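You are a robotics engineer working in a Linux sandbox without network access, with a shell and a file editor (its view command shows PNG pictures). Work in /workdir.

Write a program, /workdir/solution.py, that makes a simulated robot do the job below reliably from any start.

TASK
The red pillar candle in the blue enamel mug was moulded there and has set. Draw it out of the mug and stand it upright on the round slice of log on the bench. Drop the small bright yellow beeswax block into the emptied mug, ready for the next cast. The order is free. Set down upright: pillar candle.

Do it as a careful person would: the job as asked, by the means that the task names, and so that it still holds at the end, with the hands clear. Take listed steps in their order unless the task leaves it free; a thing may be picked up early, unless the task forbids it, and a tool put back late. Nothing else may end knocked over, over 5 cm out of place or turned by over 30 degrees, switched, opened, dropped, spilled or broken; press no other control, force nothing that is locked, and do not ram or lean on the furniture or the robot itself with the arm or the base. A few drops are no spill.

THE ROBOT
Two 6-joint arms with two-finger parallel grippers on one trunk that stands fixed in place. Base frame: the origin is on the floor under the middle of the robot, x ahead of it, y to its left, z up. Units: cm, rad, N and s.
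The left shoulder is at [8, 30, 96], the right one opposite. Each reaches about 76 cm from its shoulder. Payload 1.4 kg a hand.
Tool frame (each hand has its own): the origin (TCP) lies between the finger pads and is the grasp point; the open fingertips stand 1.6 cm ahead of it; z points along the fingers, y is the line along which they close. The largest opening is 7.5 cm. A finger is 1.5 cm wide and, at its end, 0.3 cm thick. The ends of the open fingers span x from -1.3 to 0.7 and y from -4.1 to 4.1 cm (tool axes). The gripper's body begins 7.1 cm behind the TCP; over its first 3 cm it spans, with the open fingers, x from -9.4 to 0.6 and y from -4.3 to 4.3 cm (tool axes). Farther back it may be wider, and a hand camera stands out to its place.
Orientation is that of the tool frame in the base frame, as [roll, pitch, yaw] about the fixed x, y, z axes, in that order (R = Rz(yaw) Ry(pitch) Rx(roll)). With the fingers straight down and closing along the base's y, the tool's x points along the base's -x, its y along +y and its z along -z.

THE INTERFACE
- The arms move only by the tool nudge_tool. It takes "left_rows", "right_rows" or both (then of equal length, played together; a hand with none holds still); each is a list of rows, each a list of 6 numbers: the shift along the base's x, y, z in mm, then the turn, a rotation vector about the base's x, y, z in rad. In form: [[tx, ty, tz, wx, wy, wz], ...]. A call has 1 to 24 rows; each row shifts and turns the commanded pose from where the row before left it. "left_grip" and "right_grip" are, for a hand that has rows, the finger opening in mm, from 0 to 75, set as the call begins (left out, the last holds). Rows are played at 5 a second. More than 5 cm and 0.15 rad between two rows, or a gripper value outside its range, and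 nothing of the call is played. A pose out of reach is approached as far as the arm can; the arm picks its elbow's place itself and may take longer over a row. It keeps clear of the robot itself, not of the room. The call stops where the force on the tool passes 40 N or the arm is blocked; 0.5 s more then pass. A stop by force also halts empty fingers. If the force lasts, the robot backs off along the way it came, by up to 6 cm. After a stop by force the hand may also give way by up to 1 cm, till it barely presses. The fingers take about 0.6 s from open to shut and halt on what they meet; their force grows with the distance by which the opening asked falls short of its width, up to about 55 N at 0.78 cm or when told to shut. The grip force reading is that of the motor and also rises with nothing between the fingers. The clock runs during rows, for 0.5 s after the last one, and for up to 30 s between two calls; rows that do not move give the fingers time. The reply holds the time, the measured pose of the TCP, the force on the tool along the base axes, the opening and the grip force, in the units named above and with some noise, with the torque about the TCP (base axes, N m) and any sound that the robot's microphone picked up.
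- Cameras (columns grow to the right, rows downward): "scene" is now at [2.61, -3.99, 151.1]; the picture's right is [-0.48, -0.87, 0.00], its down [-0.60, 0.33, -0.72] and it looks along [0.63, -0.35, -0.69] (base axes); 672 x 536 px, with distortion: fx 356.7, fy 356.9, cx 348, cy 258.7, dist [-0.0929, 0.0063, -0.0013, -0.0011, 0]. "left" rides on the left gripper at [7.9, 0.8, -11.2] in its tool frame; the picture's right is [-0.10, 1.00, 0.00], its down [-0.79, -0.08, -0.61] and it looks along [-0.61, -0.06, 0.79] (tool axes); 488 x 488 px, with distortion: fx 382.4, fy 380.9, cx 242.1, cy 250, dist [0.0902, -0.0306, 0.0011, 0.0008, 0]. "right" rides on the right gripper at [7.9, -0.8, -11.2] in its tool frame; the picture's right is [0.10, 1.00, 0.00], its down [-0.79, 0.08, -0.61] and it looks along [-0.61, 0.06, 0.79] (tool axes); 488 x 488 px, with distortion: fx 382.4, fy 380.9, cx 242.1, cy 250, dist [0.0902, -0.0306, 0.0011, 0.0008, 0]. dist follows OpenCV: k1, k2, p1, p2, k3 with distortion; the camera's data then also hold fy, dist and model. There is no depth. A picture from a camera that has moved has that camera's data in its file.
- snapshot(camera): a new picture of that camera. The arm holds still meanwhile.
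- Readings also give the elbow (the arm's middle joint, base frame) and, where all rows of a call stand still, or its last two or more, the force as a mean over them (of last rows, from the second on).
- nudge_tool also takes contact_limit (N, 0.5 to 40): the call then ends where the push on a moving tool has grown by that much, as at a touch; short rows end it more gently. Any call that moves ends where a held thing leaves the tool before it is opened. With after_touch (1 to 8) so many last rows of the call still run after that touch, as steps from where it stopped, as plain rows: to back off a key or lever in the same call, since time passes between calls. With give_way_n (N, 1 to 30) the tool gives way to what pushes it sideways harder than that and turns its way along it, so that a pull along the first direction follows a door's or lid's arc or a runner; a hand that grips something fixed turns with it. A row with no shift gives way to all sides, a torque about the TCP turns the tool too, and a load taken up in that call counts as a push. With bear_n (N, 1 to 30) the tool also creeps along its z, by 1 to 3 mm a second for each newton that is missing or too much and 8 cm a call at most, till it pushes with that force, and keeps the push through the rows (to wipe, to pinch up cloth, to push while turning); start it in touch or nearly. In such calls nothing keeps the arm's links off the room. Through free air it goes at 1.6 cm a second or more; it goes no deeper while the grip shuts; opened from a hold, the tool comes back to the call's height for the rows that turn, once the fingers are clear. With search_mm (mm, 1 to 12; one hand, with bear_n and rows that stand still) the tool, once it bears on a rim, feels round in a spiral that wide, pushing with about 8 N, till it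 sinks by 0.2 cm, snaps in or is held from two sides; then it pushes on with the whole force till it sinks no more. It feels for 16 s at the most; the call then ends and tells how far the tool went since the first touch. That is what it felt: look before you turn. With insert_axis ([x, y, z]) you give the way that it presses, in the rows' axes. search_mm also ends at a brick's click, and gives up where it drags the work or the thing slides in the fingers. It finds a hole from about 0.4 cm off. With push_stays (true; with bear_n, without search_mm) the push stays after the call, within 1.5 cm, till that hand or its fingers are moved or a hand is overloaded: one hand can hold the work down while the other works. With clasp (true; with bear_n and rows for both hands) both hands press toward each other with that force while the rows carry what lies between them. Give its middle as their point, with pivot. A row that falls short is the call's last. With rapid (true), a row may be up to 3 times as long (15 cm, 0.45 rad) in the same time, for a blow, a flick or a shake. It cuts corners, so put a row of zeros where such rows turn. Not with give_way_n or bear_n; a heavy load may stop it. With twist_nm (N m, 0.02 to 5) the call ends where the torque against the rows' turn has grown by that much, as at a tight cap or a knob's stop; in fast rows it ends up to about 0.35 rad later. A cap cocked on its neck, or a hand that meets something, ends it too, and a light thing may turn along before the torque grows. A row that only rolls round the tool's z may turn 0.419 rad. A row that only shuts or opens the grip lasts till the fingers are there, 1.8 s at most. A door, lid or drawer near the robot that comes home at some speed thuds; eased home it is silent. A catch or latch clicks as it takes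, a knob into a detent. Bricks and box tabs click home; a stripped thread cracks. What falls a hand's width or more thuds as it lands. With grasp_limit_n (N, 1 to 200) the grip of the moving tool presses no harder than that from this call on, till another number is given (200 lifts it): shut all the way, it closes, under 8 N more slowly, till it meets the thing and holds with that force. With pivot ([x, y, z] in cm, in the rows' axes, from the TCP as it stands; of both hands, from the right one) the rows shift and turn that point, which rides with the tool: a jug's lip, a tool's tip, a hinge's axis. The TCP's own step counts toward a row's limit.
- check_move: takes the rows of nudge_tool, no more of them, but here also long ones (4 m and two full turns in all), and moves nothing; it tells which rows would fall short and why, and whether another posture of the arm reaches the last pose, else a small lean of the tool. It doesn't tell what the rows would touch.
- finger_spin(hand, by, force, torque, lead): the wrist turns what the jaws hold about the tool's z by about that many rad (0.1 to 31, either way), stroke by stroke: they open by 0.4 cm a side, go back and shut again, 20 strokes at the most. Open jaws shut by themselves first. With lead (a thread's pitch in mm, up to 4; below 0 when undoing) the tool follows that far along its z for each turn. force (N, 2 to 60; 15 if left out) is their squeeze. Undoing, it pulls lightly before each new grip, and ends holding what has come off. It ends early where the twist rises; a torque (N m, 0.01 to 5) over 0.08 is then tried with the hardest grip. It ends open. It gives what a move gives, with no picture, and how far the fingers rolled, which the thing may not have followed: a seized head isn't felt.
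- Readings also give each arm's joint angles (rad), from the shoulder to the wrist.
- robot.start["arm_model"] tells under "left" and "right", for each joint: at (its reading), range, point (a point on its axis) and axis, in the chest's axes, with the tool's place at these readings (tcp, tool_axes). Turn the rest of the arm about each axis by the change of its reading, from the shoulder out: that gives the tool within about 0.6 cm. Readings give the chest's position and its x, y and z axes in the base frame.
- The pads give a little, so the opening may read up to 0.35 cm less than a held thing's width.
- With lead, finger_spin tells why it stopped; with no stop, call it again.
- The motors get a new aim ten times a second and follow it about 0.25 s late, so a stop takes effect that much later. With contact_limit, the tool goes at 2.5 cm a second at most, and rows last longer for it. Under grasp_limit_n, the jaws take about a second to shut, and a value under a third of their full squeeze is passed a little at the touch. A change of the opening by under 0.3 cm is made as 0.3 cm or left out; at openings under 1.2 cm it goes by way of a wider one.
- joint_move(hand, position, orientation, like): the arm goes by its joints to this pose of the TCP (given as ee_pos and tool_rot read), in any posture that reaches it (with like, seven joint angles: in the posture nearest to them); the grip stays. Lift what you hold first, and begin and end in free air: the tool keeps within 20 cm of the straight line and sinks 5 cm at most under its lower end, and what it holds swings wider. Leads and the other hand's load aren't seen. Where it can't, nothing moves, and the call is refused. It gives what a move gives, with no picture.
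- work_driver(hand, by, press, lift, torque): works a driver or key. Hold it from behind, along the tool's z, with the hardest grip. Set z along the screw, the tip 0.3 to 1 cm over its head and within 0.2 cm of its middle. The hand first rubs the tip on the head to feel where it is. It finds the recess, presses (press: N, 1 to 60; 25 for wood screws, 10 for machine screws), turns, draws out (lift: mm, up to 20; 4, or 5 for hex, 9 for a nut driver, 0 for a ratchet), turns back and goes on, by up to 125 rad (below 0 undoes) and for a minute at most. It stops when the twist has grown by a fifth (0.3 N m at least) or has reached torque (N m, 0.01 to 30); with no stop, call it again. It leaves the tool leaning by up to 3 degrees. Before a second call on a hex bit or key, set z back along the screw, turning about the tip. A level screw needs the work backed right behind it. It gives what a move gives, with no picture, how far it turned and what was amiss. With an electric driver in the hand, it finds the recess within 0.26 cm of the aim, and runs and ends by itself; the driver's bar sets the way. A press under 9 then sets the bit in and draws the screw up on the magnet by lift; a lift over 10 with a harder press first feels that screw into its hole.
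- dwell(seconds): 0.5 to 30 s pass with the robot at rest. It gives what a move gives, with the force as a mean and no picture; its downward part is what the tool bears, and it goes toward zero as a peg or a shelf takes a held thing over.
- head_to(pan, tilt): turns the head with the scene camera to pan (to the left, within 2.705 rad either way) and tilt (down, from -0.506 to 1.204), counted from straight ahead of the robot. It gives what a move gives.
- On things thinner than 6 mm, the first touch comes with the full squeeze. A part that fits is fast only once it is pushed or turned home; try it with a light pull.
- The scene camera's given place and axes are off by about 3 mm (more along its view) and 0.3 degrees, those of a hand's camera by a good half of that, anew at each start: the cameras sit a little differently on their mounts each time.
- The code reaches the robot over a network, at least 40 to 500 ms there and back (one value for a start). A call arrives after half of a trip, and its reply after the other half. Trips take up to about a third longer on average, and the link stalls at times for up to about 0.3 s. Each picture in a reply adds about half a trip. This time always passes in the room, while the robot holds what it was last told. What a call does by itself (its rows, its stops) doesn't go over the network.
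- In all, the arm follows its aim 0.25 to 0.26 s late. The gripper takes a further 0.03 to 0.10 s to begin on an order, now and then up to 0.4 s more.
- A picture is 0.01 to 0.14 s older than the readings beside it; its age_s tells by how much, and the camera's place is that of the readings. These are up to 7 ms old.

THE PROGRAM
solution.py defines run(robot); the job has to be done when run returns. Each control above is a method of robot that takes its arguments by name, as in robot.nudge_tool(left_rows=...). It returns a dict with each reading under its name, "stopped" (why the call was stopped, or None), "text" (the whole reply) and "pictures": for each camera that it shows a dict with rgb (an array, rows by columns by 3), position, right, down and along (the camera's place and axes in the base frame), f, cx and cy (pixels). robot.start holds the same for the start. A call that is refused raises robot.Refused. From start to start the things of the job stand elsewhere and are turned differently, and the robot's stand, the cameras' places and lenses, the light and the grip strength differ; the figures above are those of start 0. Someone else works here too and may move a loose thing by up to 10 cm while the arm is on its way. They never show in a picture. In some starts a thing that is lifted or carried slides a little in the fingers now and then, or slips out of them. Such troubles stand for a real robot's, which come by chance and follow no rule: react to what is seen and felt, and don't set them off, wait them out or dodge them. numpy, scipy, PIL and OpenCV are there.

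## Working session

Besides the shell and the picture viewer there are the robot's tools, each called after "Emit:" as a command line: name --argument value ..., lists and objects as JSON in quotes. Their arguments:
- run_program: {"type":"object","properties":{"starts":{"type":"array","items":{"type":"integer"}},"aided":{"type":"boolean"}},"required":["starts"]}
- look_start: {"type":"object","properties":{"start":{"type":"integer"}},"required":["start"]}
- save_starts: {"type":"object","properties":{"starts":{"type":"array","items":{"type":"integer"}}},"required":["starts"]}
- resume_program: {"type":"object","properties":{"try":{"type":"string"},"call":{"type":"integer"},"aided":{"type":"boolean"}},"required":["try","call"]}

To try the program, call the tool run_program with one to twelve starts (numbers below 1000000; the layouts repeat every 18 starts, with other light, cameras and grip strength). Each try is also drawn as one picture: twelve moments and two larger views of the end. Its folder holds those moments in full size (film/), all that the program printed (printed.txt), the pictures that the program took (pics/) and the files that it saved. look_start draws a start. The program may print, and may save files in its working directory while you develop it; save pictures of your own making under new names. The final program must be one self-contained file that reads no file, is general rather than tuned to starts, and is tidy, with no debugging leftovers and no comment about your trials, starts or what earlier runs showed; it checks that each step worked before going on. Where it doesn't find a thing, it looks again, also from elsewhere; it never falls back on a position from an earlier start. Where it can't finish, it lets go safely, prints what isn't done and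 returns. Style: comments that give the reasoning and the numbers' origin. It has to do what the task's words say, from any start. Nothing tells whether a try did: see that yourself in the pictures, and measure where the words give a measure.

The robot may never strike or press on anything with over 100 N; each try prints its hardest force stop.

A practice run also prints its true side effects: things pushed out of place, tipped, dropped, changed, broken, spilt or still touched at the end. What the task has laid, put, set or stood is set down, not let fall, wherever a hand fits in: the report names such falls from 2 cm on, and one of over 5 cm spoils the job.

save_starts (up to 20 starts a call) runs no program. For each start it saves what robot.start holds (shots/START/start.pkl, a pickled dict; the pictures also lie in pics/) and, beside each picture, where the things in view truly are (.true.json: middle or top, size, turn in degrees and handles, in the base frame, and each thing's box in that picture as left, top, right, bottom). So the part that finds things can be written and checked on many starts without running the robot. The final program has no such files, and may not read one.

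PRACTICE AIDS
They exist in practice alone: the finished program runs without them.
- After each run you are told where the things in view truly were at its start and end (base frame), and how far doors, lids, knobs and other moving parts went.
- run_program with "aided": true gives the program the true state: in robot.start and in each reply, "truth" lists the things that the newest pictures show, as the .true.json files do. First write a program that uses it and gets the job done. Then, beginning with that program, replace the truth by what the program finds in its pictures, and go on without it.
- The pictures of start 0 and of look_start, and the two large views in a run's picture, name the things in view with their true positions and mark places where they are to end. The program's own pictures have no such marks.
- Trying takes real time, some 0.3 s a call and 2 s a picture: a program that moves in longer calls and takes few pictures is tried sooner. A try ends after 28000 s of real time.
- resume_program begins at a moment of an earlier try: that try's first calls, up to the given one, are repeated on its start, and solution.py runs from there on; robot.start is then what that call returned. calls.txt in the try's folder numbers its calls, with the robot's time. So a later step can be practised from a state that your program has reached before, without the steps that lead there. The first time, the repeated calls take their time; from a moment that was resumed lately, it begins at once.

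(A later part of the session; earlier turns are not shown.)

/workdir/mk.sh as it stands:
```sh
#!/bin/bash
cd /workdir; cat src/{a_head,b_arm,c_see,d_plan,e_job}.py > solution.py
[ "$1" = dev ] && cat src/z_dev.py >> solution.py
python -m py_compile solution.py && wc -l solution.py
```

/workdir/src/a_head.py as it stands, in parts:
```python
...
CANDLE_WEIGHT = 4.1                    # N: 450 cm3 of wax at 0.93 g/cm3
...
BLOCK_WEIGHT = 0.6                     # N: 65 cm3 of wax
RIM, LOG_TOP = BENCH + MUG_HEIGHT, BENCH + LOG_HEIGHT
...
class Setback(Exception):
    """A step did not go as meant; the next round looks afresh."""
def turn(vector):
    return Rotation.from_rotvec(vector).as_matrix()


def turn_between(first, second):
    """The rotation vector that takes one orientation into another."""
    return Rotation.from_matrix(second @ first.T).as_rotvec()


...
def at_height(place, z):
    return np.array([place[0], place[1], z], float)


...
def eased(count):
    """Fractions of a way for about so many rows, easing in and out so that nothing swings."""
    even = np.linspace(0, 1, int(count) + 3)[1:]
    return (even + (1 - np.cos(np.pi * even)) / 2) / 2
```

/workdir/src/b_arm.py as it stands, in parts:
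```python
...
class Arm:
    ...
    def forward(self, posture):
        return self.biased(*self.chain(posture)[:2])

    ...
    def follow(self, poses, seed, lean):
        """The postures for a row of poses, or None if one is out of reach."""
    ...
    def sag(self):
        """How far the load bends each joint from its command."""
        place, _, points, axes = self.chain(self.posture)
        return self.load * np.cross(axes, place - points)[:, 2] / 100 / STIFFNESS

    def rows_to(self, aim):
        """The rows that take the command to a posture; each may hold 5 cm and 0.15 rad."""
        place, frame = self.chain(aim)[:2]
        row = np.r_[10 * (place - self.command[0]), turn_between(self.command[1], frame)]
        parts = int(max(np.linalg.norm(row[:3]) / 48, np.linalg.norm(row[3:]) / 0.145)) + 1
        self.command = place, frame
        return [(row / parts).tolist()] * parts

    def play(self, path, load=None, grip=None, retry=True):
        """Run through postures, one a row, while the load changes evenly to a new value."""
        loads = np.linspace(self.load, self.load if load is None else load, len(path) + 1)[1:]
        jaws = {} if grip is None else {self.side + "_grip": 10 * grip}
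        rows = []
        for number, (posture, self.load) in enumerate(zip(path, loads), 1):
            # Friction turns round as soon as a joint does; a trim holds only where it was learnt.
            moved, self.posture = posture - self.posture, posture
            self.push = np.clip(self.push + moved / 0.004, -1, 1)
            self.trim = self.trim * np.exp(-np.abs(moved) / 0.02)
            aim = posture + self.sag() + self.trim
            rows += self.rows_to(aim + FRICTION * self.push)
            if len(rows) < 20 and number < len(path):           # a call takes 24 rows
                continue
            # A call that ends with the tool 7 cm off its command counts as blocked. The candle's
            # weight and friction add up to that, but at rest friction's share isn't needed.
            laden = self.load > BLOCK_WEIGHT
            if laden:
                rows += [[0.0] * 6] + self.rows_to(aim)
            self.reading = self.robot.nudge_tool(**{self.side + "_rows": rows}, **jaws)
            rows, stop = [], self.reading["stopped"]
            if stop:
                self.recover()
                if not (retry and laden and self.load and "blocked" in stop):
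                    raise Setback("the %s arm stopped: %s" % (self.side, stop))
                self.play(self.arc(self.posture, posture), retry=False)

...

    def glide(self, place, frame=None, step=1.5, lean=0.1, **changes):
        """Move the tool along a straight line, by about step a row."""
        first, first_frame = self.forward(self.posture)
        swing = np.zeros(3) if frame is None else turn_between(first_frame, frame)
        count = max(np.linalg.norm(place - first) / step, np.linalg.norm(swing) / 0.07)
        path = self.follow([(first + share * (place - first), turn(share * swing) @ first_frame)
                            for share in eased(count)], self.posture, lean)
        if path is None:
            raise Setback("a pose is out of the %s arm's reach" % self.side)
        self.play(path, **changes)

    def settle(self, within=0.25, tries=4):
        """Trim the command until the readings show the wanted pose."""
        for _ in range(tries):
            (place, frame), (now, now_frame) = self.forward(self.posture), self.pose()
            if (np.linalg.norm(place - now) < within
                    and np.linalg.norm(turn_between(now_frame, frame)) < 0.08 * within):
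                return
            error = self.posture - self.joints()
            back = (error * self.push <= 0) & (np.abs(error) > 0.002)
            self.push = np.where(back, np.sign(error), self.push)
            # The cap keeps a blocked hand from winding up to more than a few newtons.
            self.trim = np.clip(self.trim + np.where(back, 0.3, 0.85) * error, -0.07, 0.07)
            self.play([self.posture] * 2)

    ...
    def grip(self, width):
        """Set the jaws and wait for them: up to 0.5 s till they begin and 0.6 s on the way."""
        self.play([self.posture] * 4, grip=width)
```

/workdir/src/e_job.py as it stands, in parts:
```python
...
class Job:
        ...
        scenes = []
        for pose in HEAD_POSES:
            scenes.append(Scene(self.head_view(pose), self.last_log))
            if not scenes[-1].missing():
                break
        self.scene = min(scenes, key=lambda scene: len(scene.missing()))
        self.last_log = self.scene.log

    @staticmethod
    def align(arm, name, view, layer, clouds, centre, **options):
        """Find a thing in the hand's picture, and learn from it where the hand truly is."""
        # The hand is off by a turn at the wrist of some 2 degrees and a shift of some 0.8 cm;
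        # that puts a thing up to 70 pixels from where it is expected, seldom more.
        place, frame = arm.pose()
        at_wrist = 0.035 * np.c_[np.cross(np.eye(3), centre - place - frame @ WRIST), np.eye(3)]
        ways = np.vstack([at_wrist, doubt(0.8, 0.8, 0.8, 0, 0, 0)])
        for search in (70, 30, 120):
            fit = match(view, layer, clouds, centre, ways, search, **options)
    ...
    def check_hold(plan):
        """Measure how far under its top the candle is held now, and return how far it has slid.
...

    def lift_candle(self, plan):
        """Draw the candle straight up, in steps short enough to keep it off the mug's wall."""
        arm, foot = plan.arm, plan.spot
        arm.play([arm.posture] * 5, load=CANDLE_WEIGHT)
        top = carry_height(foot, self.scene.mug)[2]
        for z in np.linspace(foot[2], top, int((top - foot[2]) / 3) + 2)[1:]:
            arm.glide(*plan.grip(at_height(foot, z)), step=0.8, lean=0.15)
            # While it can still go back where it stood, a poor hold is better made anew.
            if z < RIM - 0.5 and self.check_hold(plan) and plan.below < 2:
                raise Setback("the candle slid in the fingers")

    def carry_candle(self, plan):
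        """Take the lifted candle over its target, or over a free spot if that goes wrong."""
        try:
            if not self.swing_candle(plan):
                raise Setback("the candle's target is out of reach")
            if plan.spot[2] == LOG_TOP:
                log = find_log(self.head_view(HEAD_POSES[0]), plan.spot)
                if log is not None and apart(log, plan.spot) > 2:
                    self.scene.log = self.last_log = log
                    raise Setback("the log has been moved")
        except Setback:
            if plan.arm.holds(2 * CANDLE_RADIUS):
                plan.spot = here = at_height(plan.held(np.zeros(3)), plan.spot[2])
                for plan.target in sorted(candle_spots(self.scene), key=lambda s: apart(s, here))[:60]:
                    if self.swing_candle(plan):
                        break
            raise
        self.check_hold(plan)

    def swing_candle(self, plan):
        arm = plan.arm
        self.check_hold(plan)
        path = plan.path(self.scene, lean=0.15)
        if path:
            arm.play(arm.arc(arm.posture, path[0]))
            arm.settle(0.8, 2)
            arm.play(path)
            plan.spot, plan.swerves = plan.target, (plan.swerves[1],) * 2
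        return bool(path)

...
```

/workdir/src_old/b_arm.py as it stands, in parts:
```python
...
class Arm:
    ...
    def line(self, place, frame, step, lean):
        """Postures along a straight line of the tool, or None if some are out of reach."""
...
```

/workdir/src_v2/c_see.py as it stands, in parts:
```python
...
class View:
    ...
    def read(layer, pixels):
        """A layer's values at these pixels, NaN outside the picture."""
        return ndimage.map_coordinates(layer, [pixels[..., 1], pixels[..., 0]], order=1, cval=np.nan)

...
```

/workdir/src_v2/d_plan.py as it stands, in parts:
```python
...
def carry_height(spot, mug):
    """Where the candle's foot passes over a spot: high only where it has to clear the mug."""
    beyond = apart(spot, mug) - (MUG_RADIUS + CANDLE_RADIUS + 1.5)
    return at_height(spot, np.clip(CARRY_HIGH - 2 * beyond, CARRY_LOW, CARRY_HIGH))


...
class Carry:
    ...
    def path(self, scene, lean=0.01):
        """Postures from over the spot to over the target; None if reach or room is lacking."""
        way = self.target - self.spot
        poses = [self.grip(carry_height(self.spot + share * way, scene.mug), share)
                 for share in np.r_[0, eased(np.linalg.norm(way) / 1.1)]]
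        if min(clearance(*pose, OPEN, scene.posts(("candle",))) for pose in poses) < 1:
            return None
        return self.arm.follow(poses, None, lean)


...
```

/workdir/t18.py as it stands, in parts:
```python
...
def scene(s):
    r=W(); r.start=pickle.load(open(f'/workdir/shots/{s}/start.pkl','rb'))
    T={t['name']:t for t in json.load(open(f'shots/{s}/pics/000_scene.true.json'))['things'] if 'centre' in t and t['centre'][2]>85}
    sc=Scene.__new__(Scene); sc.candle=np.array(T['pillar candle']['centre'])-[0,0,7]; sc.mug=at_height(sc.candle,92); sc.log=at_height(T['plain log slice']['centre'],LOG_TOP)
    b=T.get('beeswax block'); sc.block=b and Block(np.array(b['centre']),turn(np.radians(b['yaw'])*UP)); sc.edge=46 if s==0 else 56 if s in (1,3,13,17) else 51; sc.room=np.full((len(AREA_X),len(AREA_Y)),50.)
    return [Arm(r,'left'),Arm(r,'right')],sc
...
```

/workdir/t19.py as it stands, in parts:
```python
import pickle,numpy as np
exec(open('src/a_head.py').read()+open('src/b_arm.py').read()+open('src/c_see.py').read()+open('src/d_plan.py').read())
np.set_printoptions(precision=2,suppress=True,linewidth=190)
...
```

```bash
cd /workdir && for d in runs/016_*; do echo == $d; cat $d/printed.txt; grep -v "fit align take_candle" $d/out.txt | cut -c1-230; done
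```

```text
== runs/016_start14
Done: the candle stands on the log and the block is in the mug.
4 survey C [63.1 -8.  92.6] M [63.1 -8. ] B [ 65.  -17.5  93.5] L [64.7 11.4] fill False | C[63.  -8.4 92.6]t0 M[63.  -8.4]y0 B[ 64.5 -17.8  93.5]t0 L[64.4 11. ]
13   took left pitch 20 below 3.6 tilt 0.2 sw (0, 0) cost 2 to [64.7 11.4 93.4] bias [ 0.8  0.8 -0.4]
16   hold slid 0.0 below 3.6 foot [63.4 -8.  95.7] w 6.16 | C[63.1 -8.3 95.3]t1 M[63.  -8.4]y0
18   hold slid 0.0 below 3.6 foot [63.4 -8.  98. ] w 6.16 | C[62.7 -8.1 97.5]t4 M[63.  -8.4]y0
21   hold slid 0.0 below 3.6 foot [ 63.3  -8.1 103.3] w 6.16 | C[ 62.   -7.8 102.7]t11 M[63.  -8.
26   hold slid 0.0 below 3.6 foot [64.8 11.4 96.7] w 6.16 | C[64.4 10.8 96.5]t2 M[63.  -8.4]y0
36 survey C [65.5 11.2 93.4] M [63.6 -8. ] B [ 65.  -17.5  93.5] L [64.7 11.3] fill False | C[64.9 10.8 93.4]t0 M[63.  -8.4]y0 B[ 64.5 -17.8  93.5]t0 L[64.4 11. ]
40   fit align take_block 70 [-0.1  0.2  0.5] [ 3. -1. -3.] s0.99
42   fit align take_block 70 [ 0.1 -0.3 -0.1] [ 1. -0. -0.] s1.00
49   took block right size 3.6 op 5.2 z [ 0.6  0.1 -0.8] drop 1 lay False cost 21 w 3.74
54   fit sight_mug drop_block 30 [-0.1  0.2  0.1] [3. 1. 1.] s0.65
54   fit align sight_mug 70 [-0.6  0.4  0.5] [ 2. -0. -0.] s0.96
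57   release [ 64.3  -7.6 104. ] | C[64.9 10.8 93.4]t0 M[63.  -8.4]y0 B[ 63.8  -8.  100.8]t48 L[64.4 11. ]
63 survey C [65.4 11.2 93.4] M [63.5 -8. ] B None L [64.7 11.3] fill True | C[64.9 10.8 93.4]t0 M[62.9 -8.4]y0 B[62.  -8.4 95.6]t90 L[64.4 11. ]
== runs/016_start17
Looking again: the right arm stopped: stopped in row 7 (right hand): the held thing left the tool; the commanded pose is now the measured one
Looking again: the right arm stopped: stopped in row 5 (right hand): the held thing left the tool; the commanded pose is now the measured one
Looking again: the left arm stopped: stopped in row 10 (left hand): the held thing left the tool; the commanded pose is now the measured one
Not done: the candle does not stand on the log (not found: candle)
4 survey C [ 73.3 -11.9  92.6] M [ 73.3 -11.9] B [ 61.5 -31.   93.5] L [70.7  6.5] fill False | C[ 72.6 -12.   92.6]t0 M[ 72.6 -12. ]y0 B[ 60.8 -30.9  93.5]t0 L[70.4  6.5]
14   took right pitch 16 below 3.6 tilt 0.2 sw (0, 0) cost 18 to [60.7 -0.5 92. ] bias [-0.1 -0.   0.3]
16 STOP stopped in row 7 (right hand): the held thing left the tool; the commanded pose is now the measured one
23 survey C [ 73.4 -11.9  92.6] M [ 73.4 -11.9] B [ 61.5 -31.   93.5] L [70.7  6.5] fill False | C[ 72.8 -12.   92.6]t0 M[ 72.6 -12. ]y0 B[ 60.8 -30.9  93.5]t0 L[70.4  6.5]
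32   took right pitch 16 below 3.6 tilt 0.2 sw (0, 0) cost 18 to [60.7 -0.5 92. ] bias [-0.2 -0.3  0.3]
34 STOP stopped in row 5 (right hand): the held thing left the tool; the commanded pose is now the measured one
41 survey C [ 73.5 -11.6  92.6] M [ 73.5 -11.6] B [ 61.5 -31.   93.5] L [70.7  6.5] fill False | C[ 72.9 -11.7  92.6]t0 M[ 72.6 -12. ]y0 B[ 60.8 -30.9  93.5]t0 L[70.4  6.5]
50   took right pitch 16 below 3.6 tilt 0.2 sw (0, 0) cost 18 to [60.7 -0.5 92. ] bias [-0.1 -0.1  0.2]
53   hold slid 0.0 below 3.6 foot [ 73.7 -11.4  95.4] w 6.16 | C[ 72.9 -11.6  95. ]t1 M[ 72.7 -12
55   hold slid 0.0 below 3.6 foot [ 73.7 -11.4  97.9] w 6.16 | C[ 72.5 -11.7  97.4]t4 M[ 72.7 -12
58   hold slid 0.0 below 3.6 foot [ 73.7 -11.5 103.8] w 6.16 | C[ 71.7 -11.9 103.2]t11 M[ 72.7 -1
61   hold slid 0.0 below 3.6 foot [60.7 -0.4 96.8] w 6.16 | C[59.8 -0.9 96.6]t3 M[ 72.7 -12. ]
71 survey C [60.9 -0.5 92. ] M [ 73.4 -11.9] B [ 61.5 -31.   93.5] L [70.7  6.5] fill False | C[60.3 -0.5 92. ]t0 M[ 72.7 -12. ]y-1 B[ 60.8 -30.9  93.5]t0 L[70.4  6.5]
81   took left pitch 16 below 3.6 tilt 0.1 sw (0, 0) cost 1 to [70.7  6.5 93.4] bias [ 0.3  0.  -0.1]
84   hold slid 0.0 below 3.6 foot [60.7 -0.6 94. ] w 6.21 | C[60.5 -0.6 94. ]t0 M[ 72.7 -12. ]
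86   hold slid 0.0 below 3.6 foot [60.7 -0.6 96.5] w 6.21 | C[60.4 -0.4 96.5]t1 M[ 72.7 -12. ]
87   hold slid 0.0 below 3.6 foot [60.7 -0.6 96.5] w 6.21 | C[60.4 -0.4 96.5]t1 M[ 72.7 -12. ]
89 STOP stopped in row 10 (left hand): the held thing left the tool; the commanded pose is now the measured one
89 SND heard: thud, thud
102 survey C None M [ 73.4 -11.9] B [ 61.5 -31.   93.5] L [70.7  6.5] fill False | C[ 15.  -16.    0.7]t90 M[ 72.7 -12. ]y-1 B[ 60.8 -30.9  93.5]t0 L[70.4  6.5]
106   fit align take_block 70 [-0.5  0.1 -0.5] [-1.  2.  2.] s1.00
109   fit align take_block 70 [ 0.   0.1 -0. ] [0. 1. 1.] s1.00
114   took block right size 6.0 op 7.5 z [ 0.6 -0.1 -0.8] drop 0 lay True cost 20 w 5.94
134 survey C None M [ 73.5 -11.9] B [ 62.1 -30.5  93.5] L [70.7  6.5] fill False | C[ 15.  -16.    0.7]t90 M[ 72.7 -12. ]y-1 B[ 61.3 -30.5  93.5]t0 L[70.4  6.5]
138   fit align take_block 70 [-0.1  0.3  0. ] [ 0.  0. -2.] s1.00
142   fit align take_block 70 [ 0.   0.1 -0.1] [-0. -1. -0.] s1.00
145   took block right size 3.6 op 6.2 z [ 0.5  0.3 -0.8] drop 5 lay False cost 8 w 3.54
150   fit sight_mug drop_block 30 [-0.2 -0.   0.1] [ 2. -6.  1.] s0.56
150   fit align sight_mug 70 [-1.2 -0.6  0.7] [ 1.  1. -1.] s1.00
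154   release [ 74.8 -11.7 102.4] | C[ 15.  -16.    0.7]t90 M[ 72.7 -12. ]y-1 B[ 72.6 -11.9 100.7]t54 L[70.4  6.5]
167 survey C None M [ 73.7 -11.6] B None L [70.8  6.7] fill True | C[ 15.  -16.    0.7]t90 M[ 72.7 -11.8]y-1 B[ 72.8 -11.6  95.8]t48 L[70.4  6.5]
== runs/016_start4
Done: the candle stands on the log and the block is in the mug.
4 survey C [71.5 -6.8 92.6] M [71.5 -6.8] B [ 59.8 -12.7  93.5] L [59.2  9.9] fill False | C[70.4 -7.  92.6]t0 M[70.4 -7. ]y0 B[ 59.  -12.6  93.5]t0 L[58.8  9.8]
13   took right pitch 16 below 3.6 tilt 0.2 sw (-0.2, 0) cost 6 to [59.2  9.9 93.4] bias [ 1.  -0.1  1.8]
16   hold slid 0.0 below 3.6 foot [71.5 -6.8 95.1] w 6.21 | C[70.3 -7.  94.6]t1 M[70.4 -7. ]y0
17 STOP stopped in row 7 (right hand): the arm was blocked; the commanded pose is now the measured one
20   hold slid 0.0 below 3.6 foot [71.6 -6.8 97.7] w 6.21 | C[70.2 -7.2 97. ]t4 M[70.2 -7.6]y-
23   hold slid 0.0 below 3.6 foot [ 71.6  -6.8 103.5] w 6.21 | C[ 69.3  -7.2 102.7]t11 M[70.3 -7.
28   hold slid 0.0 below 3.6 foot [59.4  9.8 96.7] w 6.21 | C[58.5  8.6 96. ]t3 M[70.3 -7.6]y-
39 survey C [59.8  9.4 93.4] M [71.3 -7.5] B [ 59.8 -12.7  93.5] L [59.2  9.9] fill False | C[59.1  9.3 93.4]t0 M[70.3 -7.6]y-4 B[ 59.  -12.6  93.5]t0 L[58.8  9.8]
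45   fit align take_block 70 [-0.5  0.3 -1.3] [-0.  0.  1.] s1.00
51   fit align take_block 70 [-0.1  0.1  0.1] [-1.  0. -0.] s0.97
54   took block right size 3.6 op 6.2 z [ 0.5  0.1 -0.8] drop 5 lay False cost 5 w 3.53
59   fit sight_mug drop_block 30 [-0.   0.1  0.2] [ 1. -5.  1.] s0.58
59   fit align sight_mug 70 [-0.1  0.   1.1] [ 2. -1. -0.] s0.91
63   release [ 72.   -7.  103.1] | C[59.1  9.3 93.4]t0 M[70.3 -7.6]y-4 B[ 71.1  -7.2 100.4]t54 L[58.8  9.8]
69 survey C [59.8  9.4 93.4] M [71.3 -7.4] B None L [59.2  9.9] fill True | C[59.1  9.3 93.4]t0 M[70.2 -7.6]y-4 B[69.2 -8.2 95.6]t90 L[58.8  9.8]
== runs/016_start9
Done: the candle stands on the log and the block is in the mug.
4 survey C [ 63.4 -18.6  92.6] M [ 63.4 -18.6] B [ 56.4 -28.4  93.5] L [71.6  3.2] fill False | C[ 63.  -18.8  92.6]t0 M[ 63.  -18.8]y0 B[ 55.7 -28.3  93.5]t0 L[71.1  3. ]
13   took right pitch 20 below 3.6 tilt 0 sw (0, 0) cost 21 to [55.7 -0.5 92. ] bias [1.  0.3 0.8]
16   hold slid 0.0 below 3.6 foot [ 63.6 -18.6  95.2] w 6.12 | C[ 63.1 -18.9  95.1]t0 M[ 63.  -18
18   hold slid 0.0 below 3.6 foot [ 63.5 -18.6  98. ] w 6.12 | C[ 63.  -18.9  97.9]t0 M[ 63.  -18
21   hold slid 0.0 below 3.6 foot [ 63.6 -18.5 104.3] w 6.12 | C[ 63.  -18.9 104.2]t1 M[ 63.  -18
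24   hold slid 0.0 below 3.6 foot [55.8 -0.5 97.2] w 6.12 | C[55.6 -1.3 96.9]t0 M[ 63.  -18.8]
34 survey C [56.5 -0.9 92. ] M [ 63.8 -18.7] B [ 56.4 -28.4  93.5] L [71.7  3.1] fill False | C[55.9 -1.1 92. ]t0 M[ 63.  -18.8]y0 B[ 55.7 -28.3  93.5]t0 L[71.1  3. ]
43   took left pitch 12 below 3.6 tilt 0.2 sw (0, 0) cost 7 to [71.7  3.1 93.4] bias [ 0.   0.2 -0.1]
46   hold slid 0.0 below 3.6 foot [56.6 -1.  94.3] w 6.19 | C[55.8 -1.2 94.2]t0 M[ 63.  -18.8]
48   hold slid 0.0 below 3.6 foot [56.7 -1.1 96.9] w 6.19 | C[55.7 -1.1 96.8]t3 M[ 63.  -18.8]
49   hold slid 0.0 below 3.6 foot [56.7 -1.1 96.9] w 6.19 | C[55.7 -1.1 96.8]t3 M[ 63.  -18.8]
53   hold slid 0.0 below 3.6 foot [71.7  3.  97.7] w 6.19 | C[70.6  2.8 97.6]t4 M[ 63.  -18.8]
64 survey C [71.8  2.9 93.4] M [ 63.8 -18.7] B [ 56.4 -28.4  93.5] L [71.7  3.1] fill False | C[71.   2.7 93.4]t0 M[ 63.  -18.8]y0 B[ 55.7 -28.3  93.5]t0 L[71.1  3. ]
69   fit align take_block 70 [-0.4 -1.  -1. ] [-1. -1.  1.] s1.00
71   fit align take_block 70 [-0.2 -0.1  0.2] [-1. -1. -0.] s0.99
75   took block right size 3.6 op 6.2 z [ 0.2  0.2 -0.9] drop 13 lay False cost 7 w 3.53
80   fit sight_mug drop_block 30 [ 0.7  0.1 -1.1] [-2.  4.  1.] s0.36
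80   fit align sight_mug 70 [-0.8  0.1  0.8] [ 3.  1. -1.] s1.00
84   release [ 64.  -18.9 102.7] | C[71.   2.7 93.4]t0 M[ 63.  -18.8]y0 B[ 63.3 -18.3 100.8]t60 L[71.1  3. ]
90 survey C [71.8  2.9 93.4] M [ 63.9 -18.7] B None L [71.6  3.1] fill True | C[71.   2.7 93.4]t0 M[ 63.  -18.7]y0 B[ 62.5 -17.6  95.6]t90 L[71.1  3. ]
```

View /workdir/runs/016_start17/film.png

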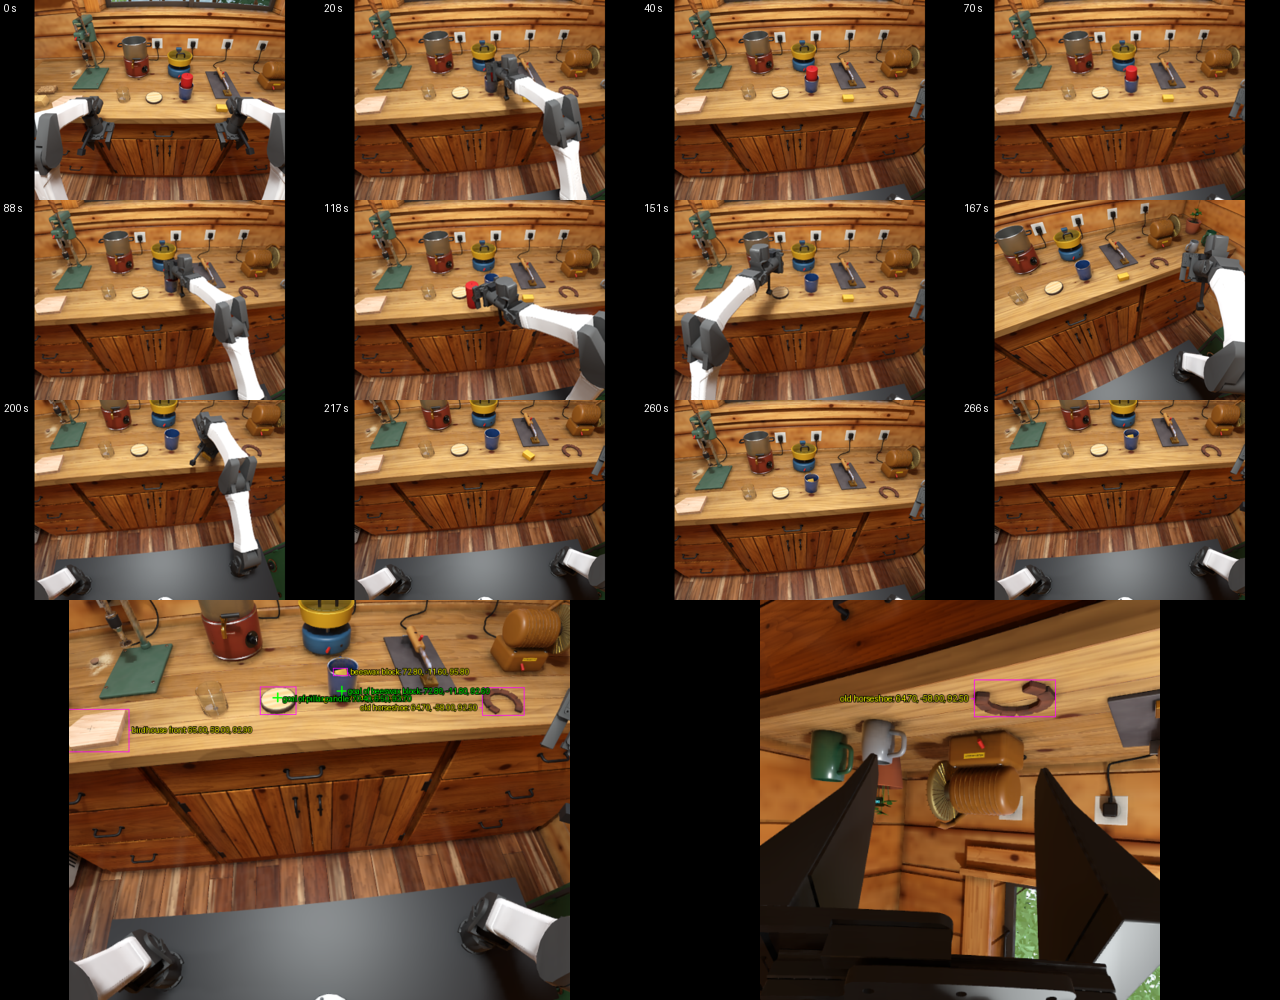

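```bash
cd /workdir && grep -B2 -A3 STOP runs/016_start17/trace.txt | sed 's/err.*miss/miss/; s/fk-ee.*F/F/' | cut -c1-150; grep -B2 -A2 STOP runs/016_start4/trace.txt | sed 's/trim.*miss/miss/; s/fk-ee.*F/F/'| cut -c1-150; ls runs/016_start17/film; sed -n '85,92p' runs/016_start17/calls.txt
```

```text
14 grip 4 el0.85 miss [0.1 0.  0. ] cmd-ee [ 0.1 -0.1 -0.6] 1deg F [-6.6  0.2  0. ] 
15 lift_c 5 el0.85 miss [-0.   0.  -0.4] cmd-ee [0.6 0.  5.2] 8deg F [ 4.3  0.3 -2.8] 
17 glide 5 el0.77 miss [-0.3  0.  -5.7] cmd-ee [ 0.1 -0.  -0. ] 0deg F [-0.1  0.1  0.6] STOP
18 relax 2 el0.74 miss [0. 0. 0.] cmd-ee [ 0. -0.  0.] 0deg F [ 0.9 -0.4 -0.6] 
19 grip 4 el0.74 miss [ 0. -0. -0.] cmd-ee [ 0. -0.  0.] 0deg F [-0.5  0.1 -0.7] 
20 glide 8 el1.39 miss [-0.1  0.1  0. ] cmd-ee [-0.3 -0.   0.5] 1deg F [ 9.3 -0.5  2.2] 
--
32 grip 4 el0.88 miss [ 0. -0.  0.] cmd-ee [ 0.1  0.2 -0.6] 1deg F [-6.6 -0.6  0.8] 
33 lift_c 5 el0.88 miss [-0.1 -0.  -0.3] cmd-ee [ 0.5 -0.   5.3] 8deg F [-5.   0.3 -3.2] 
35 glide 5 el0.81 miss [-0.4 -0.1 -4.5] cmd-ee [-0.  -0.   1.2] 2deg F [ 2.5  0.4 -0.2] STOP
36 relax 2 el0.77 miss [0. 0. 0.] cmd-ee [-0.  0.  0.] 0deg F [ 1.5 -0.2  0.5] 
37 grip 4 el0.77 miss [-0.  -0.1  0. ] cmd-ee [-0. -0.  0.] 0deg F [-0.1  0.4  0.3] 
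38 glide 8 el1.41 miss [0.1 0.1 0.2] cmd-ee [-0.2  0.   0.6] 1deg F [10.6 -0.8  2.6] 
--
85 glide 5 el1.22 miss [-0.   0.2  0.5] cmd-ee [0.5 0.3 5.6] 9deg F [-2.7  0.2 -5.3] 
88 swing_ 2 el1.22 miss [-0.1  0.   0.2] cmd-ee [0.5 0.2 5.5] 9deg F [ 4.5 -0.6 -1.2] 
90 swing_ 14 el0.56 miss [ 1.9  3.8 -5.1] cmd-ee [2.3 3.8 0.4] 3deg F [-1.2  0.2 -0.1] STOP
91 relax 2 el0.86 miss [0. 0. 0.] cmd-ee [-0.   0.1  0. ] 0deg F [-1.4  0.  -0.3] 
92 grip 4 el0.86 miss [0. 0. 0.] cmd-ee [-0.  0.  0.] 0deg F [1.  0.1 0.4] 
93 glide 8 el1.41 miss [0.  0.1 0.1] cmd-ee [-0.2  0.   0.6] 1deg F [10.4  0.2  3.8] 
15 glide 5 el0.91 err [ 0  0 -2  2  0  0] miss [0.  0.  0.4] cmd-ee [0.4 0.  5.9] 9deg F [-2.8 -0.6 -4.4] 
19 play 3 el0.97 err [ 0 -1 -1  1  0  0] miss [-0.1 -0.   0.6] cmd-ee [-0.1  0.   6.2] 9deg F [ 7.7 -0.3 -2.7] 
19 glide 5 el0.97 err [ 0 -1 -1  1  0  0] miss [-0.1 -0.   0.6] cmd-ee [-0.1  0.   6.2] 9deg F [ 7.7 -0.3 -2.7] STOP
21 glide 5 el1.01 err [ 0 -1 -1  1  0  0] miss [-0.2 -0.   0.6] cmd-ee [-0.4 -0.1  6.2] 9deg F [ 1.5 -0.3 -4.7] 
22 glide 5 el1.03 err [ 0  0 -1  1  1  0] miss [-0.1  0.1  0.5] cmd-ee [-0.6 -0.   6. ] 9deg F [-7.9 -1.2 -8.8] 
00_0s.png
01_20s.png
02_40s.png
03_70s.png
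04_88s.png
05_118s.png
06_151s.png
07_167s.png
08_200s.png
09_217s.png
10_260s.png
11_266s.png
85 145.5 s nudge_tool
86 145.7 s snapshot
87 146.0 s snapshot
88 147.6 s nudge_tool
89 150.5 s nudge_tool
90 151.4 s joint_move
91 152.5 s nudge_tool
92 154.4 s nudge_tool
```

```bash
cd /workdir && ls -d runs/*start17 runs/*start8; grep -l -i "left the tool" runs/*/out.txt runs/*/printed.txt 2>/dev/null | tr '\n' ' '; echo; for d in $(ls -d runs/00*start17 runs/010*start8 runs/011*start8 2>/dev/null); do echo == $d; (cat $d/out.txt 2>/dev/null || cat $d/printed.txt) | grep -v "fit " | cut -c1-170 | head -24; done
```

```text
runs/005_start17
runs/008_start8
runs/010_start8
runs/011_start8
runs/016_start17
runs/011_start8/out.txt runs/016_start17/out.txt runs/003_start0/printed.txt runs/004_start0/printed.txt runs/011_start8/printed.txt runs/016_start17/printed.txt 
== runs/005_start17
t=1.6 cmd [ 36. -30. 102.] err [ 0.17 -0.04  0.11] [-0.28  0.09  0.05] F [-0.1, -1.5, -0.1] w 7.5 0.0 None []
t=3.3 cmd [ 36.  30. 102.] err [0.13 0.01 0.1 ] [-0.08  0.21 -0.14] F [4.5, 0.5, 3.1] w 7.5 0.1 None []
t=7.8 cmd [ 48. -15. 122.] err [-0.13 -0.04 -0.24] [-0.11  0.61 -0.05] F [-2.4, -1.1, -1.5] w 7.5 0.2 None []
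t=11.3 cmd [ 48. -15. 122.] err [ 0.16  0.08 -0.19] [-0.5   0.41 -0.09] F [2.3, 0.5, 1.6] w 7.5 0.0 None []
t=16.9 cmd [ 48. -15. 122.] err [-0.02 -0.14  0.34] [0.34 0.12 0.22] F [-0.1, -0.3, 1.4] w 7.5 0.1 None []
t=20.4 cmd [ 50. -15. 120.] err [-0.23 -0.11 -0.13] [-0.27  0.28 -0.23] F [-3.6, -0.4, -1.5] w 7.5 0.1 None []
t=23.9 cmd [ 36.  10. 116.] err [ 0.1   0.07 -0.06] [ 0.02 -0.12  0.87] F [-3.3, 0.5, -4.2] w 7.5 0.0 None []
t=27.7 cmd [ 50. -15. 114.] err [-0.02 -0.08  0.49] [ 0.34 -0.3  -0.08] F [-0.6, -0.6, 2.3] w 7.5 0.0 None []
t=34.6 cmd [ 50. -15. 114.] err [-0.04  0.    0.42] [-0.25 -0.18  0.03] F [0.2, 0.9, 1.4] w 7.5 0.0 None []
== runs/010_start8
4 survey C [59.2, -12.0, 99.6] 0 M [61.1, -12.0, 96.3] B ([55.5, -24.1, 93.5], 80.0, 0) L [67.9, 13.4]
16 candle held l [ 59.96 -12.54 103.47] w 6.19 C [59.2, -12.0, 99.7] 3 M [61.0, -12.0, 96.3] B ([55.5, -24.1, 93.5], 80.0, 0) L [67.9, 13.4]
26 candle held l [ 59.78 -12.46 114.71] w 6.12 C [58.3, -11.7, 106.9] 4 M [59.6, -11.1, 96.3] B ([55.5, -24.1, 93.5], 80.0, 0) L [67.9, 13.4]
31 candle held l [ 68.79  13.18 107.42] w 6.12 C [67.2, 13.0, 99.8] 4 M [67.0, 10.5, 96.3] B ([55.5, -24.1, 93.5], 80.0, 0) L [67.9, 13.4]
40 candle down l [ 68.87  12.94 106.96] w 6.12 C [67.8, 13.0, 99.7] 2 M [67.6, 10.6, 96.3] B ([55.5, -24.1, 93.5], 80.0, 0) L [70.2, 20.9]
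46 survey C [67.7, 12.8, 99.6] 0 M [67.6, 10.6, 96.3] B ([55.5, -24.1, 93.5], 80.0, 0) L [70.2, 20.9]
58 candle held l [ 68.55  12.64 103.49] w 6.23 C [67.8, 12.8, 99.7] 2 M [67.6, 10.6, 96.3] B ([55.5, -24.1, 93.5], 80.0, 0) L [70.2, 20.9]
66 candle held l [ 68.58  12.63 113.96] w 6.19 C [67.7, 12.7, 110.0] 3 M [67.6, 10.6, 96.3] B ([55.5, -24.1, 93.5], 80.0, 0) L [70.2, 20.9]
71 candle held l [ 70.98  20.75 114.45] w 6.19 C [70.1, 20.4, 110.4] 3 M [67.6, 10.6, 96.3] B ([55.5, -24.1, 93.5], 80.0, 0) L [70.2, 20.9]
80 candle down l [ 70.94  20.75 104.27] w 6.19 C [70.1, 20.5, 100.5] 2 M [67.6, 10.6, 96.3] B ([55.5, -24.1, 93.5], 80.0, 0) L [70.2, 20.9]
86 survey C [70.1, 20.2, 100.4] 0 M [67.6, 10.6, 96.3] B ([55.5, -24.1, 93.5], 80.0, 0) L [70.2, 20.9]
block plan 3.6 6.2 [-0.27 -0.2  -0.94] 1.0 False
98 block held r [ 55.63 -22.82  95.1 ] w 3.6 C [70.1, 20.2, 100.4] 0 M [67.6, 10.6, 96.3] B ([55.7, -24.1, 93.7], 82.0, 7) L [70.2, 20.9]
120 survey C [70.1, 20.3, 100.4] 0 M [78.4, 10.3, 95.2] B ([71.4, 7.8, 93.8], -60.0, 90) L [70.2, 21.0]
setback no arm can take the block
== runs/011_start8
4 survey C [ 59.  -11.9  92.6] M [ 59.  -11.9] B [ 55.7 -24.1  93.5] L [68.  13.4] fill False | C[ 59.2 -12.   92.6]t0 M[ 59.2 -12. ]y0 B[ 55.5 -24.1  93.5]t0 L[67.9 13.4
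13   took left pitch 16 below 3.6 tilt 0.1 sw (0, 0) cost 1 to [68.  13.4 93.4] bias [ 1.3 -0.1 -0.3]
15 STOP stopped in row 5 (left hand): the held thing left the tool; the commanded pose is now the measured one
20 survey C [ 59.  -12.   92.6] M [ 59. -12.] B [ 55.7 -24.1  93.5] L [68.  13.4] fill False | C[ 59.3 -12.1  92.6]t0 M[ 59.2 -12. ]y0 B[ 55.5 -24.1  93.5]t0 L[67.9 13.4]
29   took left pitch 16 below 3.6 tilt 0.1 sw (0, 0) cost 1 to [68.  13.4 93.4] bias [ 1.3 -0.1 -0.3]
32   hold slid 0.0 below 3.6 foot [ 59.3 -12.1  95.4] w 6.16 | C[ 59.3 -12.1  95. ]t1 M[ 59.2 -12
34   hold slid 0.0 below 3.6 foot [ 59.2 -12.   97.9] w 6.16 | C[ 59.1 -11.9  97.5]t2 M[ 59.2 -12
37   hold slid 0.0 below 3.6 foot [ 59.1 -12.  104.2] w 6.16 | C[ 58.7 -11.6 104. ]t6 M[ 59.2 -12
42   hold slid 0.0 below 3.6 foot [68.1 13.4 96.8] w 6.09 | C[67.8 13.1 96.6]t4 M[ 59.2 -12. ]
51 survey C [70.1 12.4 93.4] M [ 59.4 -12. ] B [ 55.7 -24.1  93.5] L [68.  13.3] fill False | C[69.5 12.3 93.4]t0 M[ 59.2 -12. ]y0 B[ 55.5 -24.1  93.5]t0 L[67.9 13.4]
64   took block right size 3.6 op 6.2 z [ 0.1  0.5 -0.8] drop 5 lay False cost 6 w 3.53
73   release [ 62.1 -11.2 103. ] | C[69.5 12.3 93.4]t0 M[ 59.2 -12. ]y0 B[ 60.6 -11.9 100.9]t51 L[67.9 13.4]
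79 survey C [70.1 12.4 93.4] M [ 59.4 -12. ] B None L [68.  13.3] fill True | C[69.5 12.3 93.4]t0 M[ 59.1 -12. ]y0 B[ 58.2 -12.9  95.6]t90 L[67.9 13.4]
88   took left pitch 20 below 3.6 tilt 0 sw (0, 0) cost 0 to [68.  13.3 93.4] bias [0.7 0.1 0.5]
92   hold slid 0.0 below 3.6 foot [70.4 12.3 95.5] w 6.16 | C[69.6 12.4 95.2]t1 M[ 59.1 -12. ]
94   hold slid 0.0 below 3.6 foot [70.4 12.3 97.4] w 6.16 | C[69.6 12.3 97.1]t1 M[ 59.1 -12. ]
95   hold slid 0.0 below 3.6 foot [70.4 12.3 97.4] w 6.16 | C[69.6 12.3 97.1]t1 M[ 59.1 -12. ]
99   hold slid 0.0 below 3.6 foot [68.3 13.3 97.1] w 6.16 | C[67.4 13.  96.7]t1 M[ 59.1 -12. ]
109 survey C [68.1 13.  93.4] M [ 59.4 -12. ] B None L [68.  13.4] fill True | C[67.6 12.9 93.4]t0 M[ 59.1 -12. ]y0 B[ 58.2 -12.9  95.6]t90 L[67.9 13.4]
```

```bash
cd /workdir && python - <<'EOF'
p='src/b_arm.py'; s=open(p).read()
s=s.replace('''            # A call that ends with the tool 7 cm off its command counts as blocked. The candle's
            # weight and friction add up to that, but at rest friction's share isn't needed.
            laden = self.load > BLOCK_WEIGHT
            if laden:
                rows += [[0.0] * 6] + self.rows_to(aim)
''','''            # A call that ends with the tool 7 cm off its command counts as blocked. The candle's
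            # weight and friction add up to that; at rest, friction can bear 15 % of the weight.
            laden = self.load > BLOCK_WEIGHT
            if laden:
                rows += [[0.0] * 6] + self.rows_to(aim - 0.15 * self.sag())
''')
old=s[s.index("    def glide(self"):s.index("    def settle(self")]
new='''    def line(self, place, frame=None, step=1.5, lean=0.1):
        """Postures that take the tool along a straight line, by about step a row."""
        first, first_frame = self.forward(self.posture)
        swing = np.zeros(3) if frame is None else turn_between(first_frame, frame)
        count = max(np.linalg.norm(place - first) / step, np.linalg.norm(swing) / 0.07)
        path = self.follow([(first + share * (place - first), turn(share * swing) @ first_frame)
                            for share in eased(count)], self.posture, lean)
        if path is None:
            raise Setback("a pose is out of the %s arm's reach" % self.side)
        return path

    def glide(self, place, frame=None, load=None, **manner):
        self.play(self.line(place, frame, **manner), load)

'''
s=s.replace(old,new)
open(p,'w').write(s)

p='src/d_plan.py'; s=open(p).read()
s=s.replace("eased(np.linalg.norm(way) / 1.1)","eased(np.linalg.norm(way) / 1.4)")
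open(p,'w').write(s)

p='src/e_job.py'; s=open(p).read()
old=s[s.index("    def lift_candle"):s.index("    def carry_candle")]
new='''    def lift_candle(self, plan):
        """Draw the candle straight up, trying the hold while it can still go back where it stood."""
        arm, foot = plan.arm, plan.spot
        arm.play([arm.posture] * 5, load=CANDLE_WEIGHT)
        for z in np.arange(foot[2] + 3, min(carry_height(foot, self.scene.mug)[2], RIM - 1), 3):
            arm.glide(*plan.grip(at_height(foot, z)), step=0.8, lean=0.15)
            if self.check_hold(plan) and plan.below < 2:
                raise Setback("the candle slid in the fingers")

'''
s=s.replace(old,new)
old=s[s.index("    def swing_candle"):s.index("    @staticmethod\n    def stand_candle")]
new='''    def swing_candle(self, plan):
        """Rise to carrying height and go over to the target, if there is a way."""
        arm = plan.arm
        path = plan.path(self.scene, lean=0.15)
        if path:
            arm.play(arm.line(*arm.forward(path[0]), step=1, lean=0.15) + path)
            plan.spot, plan.swerves = plan.target, (plan.swerves[1],) * 2
        return bool(path)

'''
s=s.replace(old,new)
open(p,'w').write(s)
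EOF
./mk.sh dev; sed -n '/def carry_candle/,/def swing_candle/p' src/e_job.py
```

```text
1365 solution.py
    def carry_candle(self, plan):
        """Take the lifted candle over its target, or over a free spot if that goes wrong."""
        try:
            if not self.swing_candle(plan):
                raise Setback("the candle's target is out of reach")
            if plan.spot[2] == LOG_TOP:
                log = find_log(self.head_view(HEAD_POSES[0]), plan.spot)
                if log is not None and apart(log, plan.spot) > 2:
                    self.scene.log = self.last_log = log
                    raise Setback("the log has been moved")
        except Setback:
            if plan.arm.holds(2 * CANDLE_RADIUS):
                plan.spot = here = at_height(plan.held(np.zeros(3)), plan.spot[2])
                for plan.target in sorted(candle_spots(self.scene), key=lambda s: apart(s, here))[:60]:
                    if self.swing_candle(plan):
                        break
            raise
        self.check_hold(plan)

    def swing_candle(self, plan):
```

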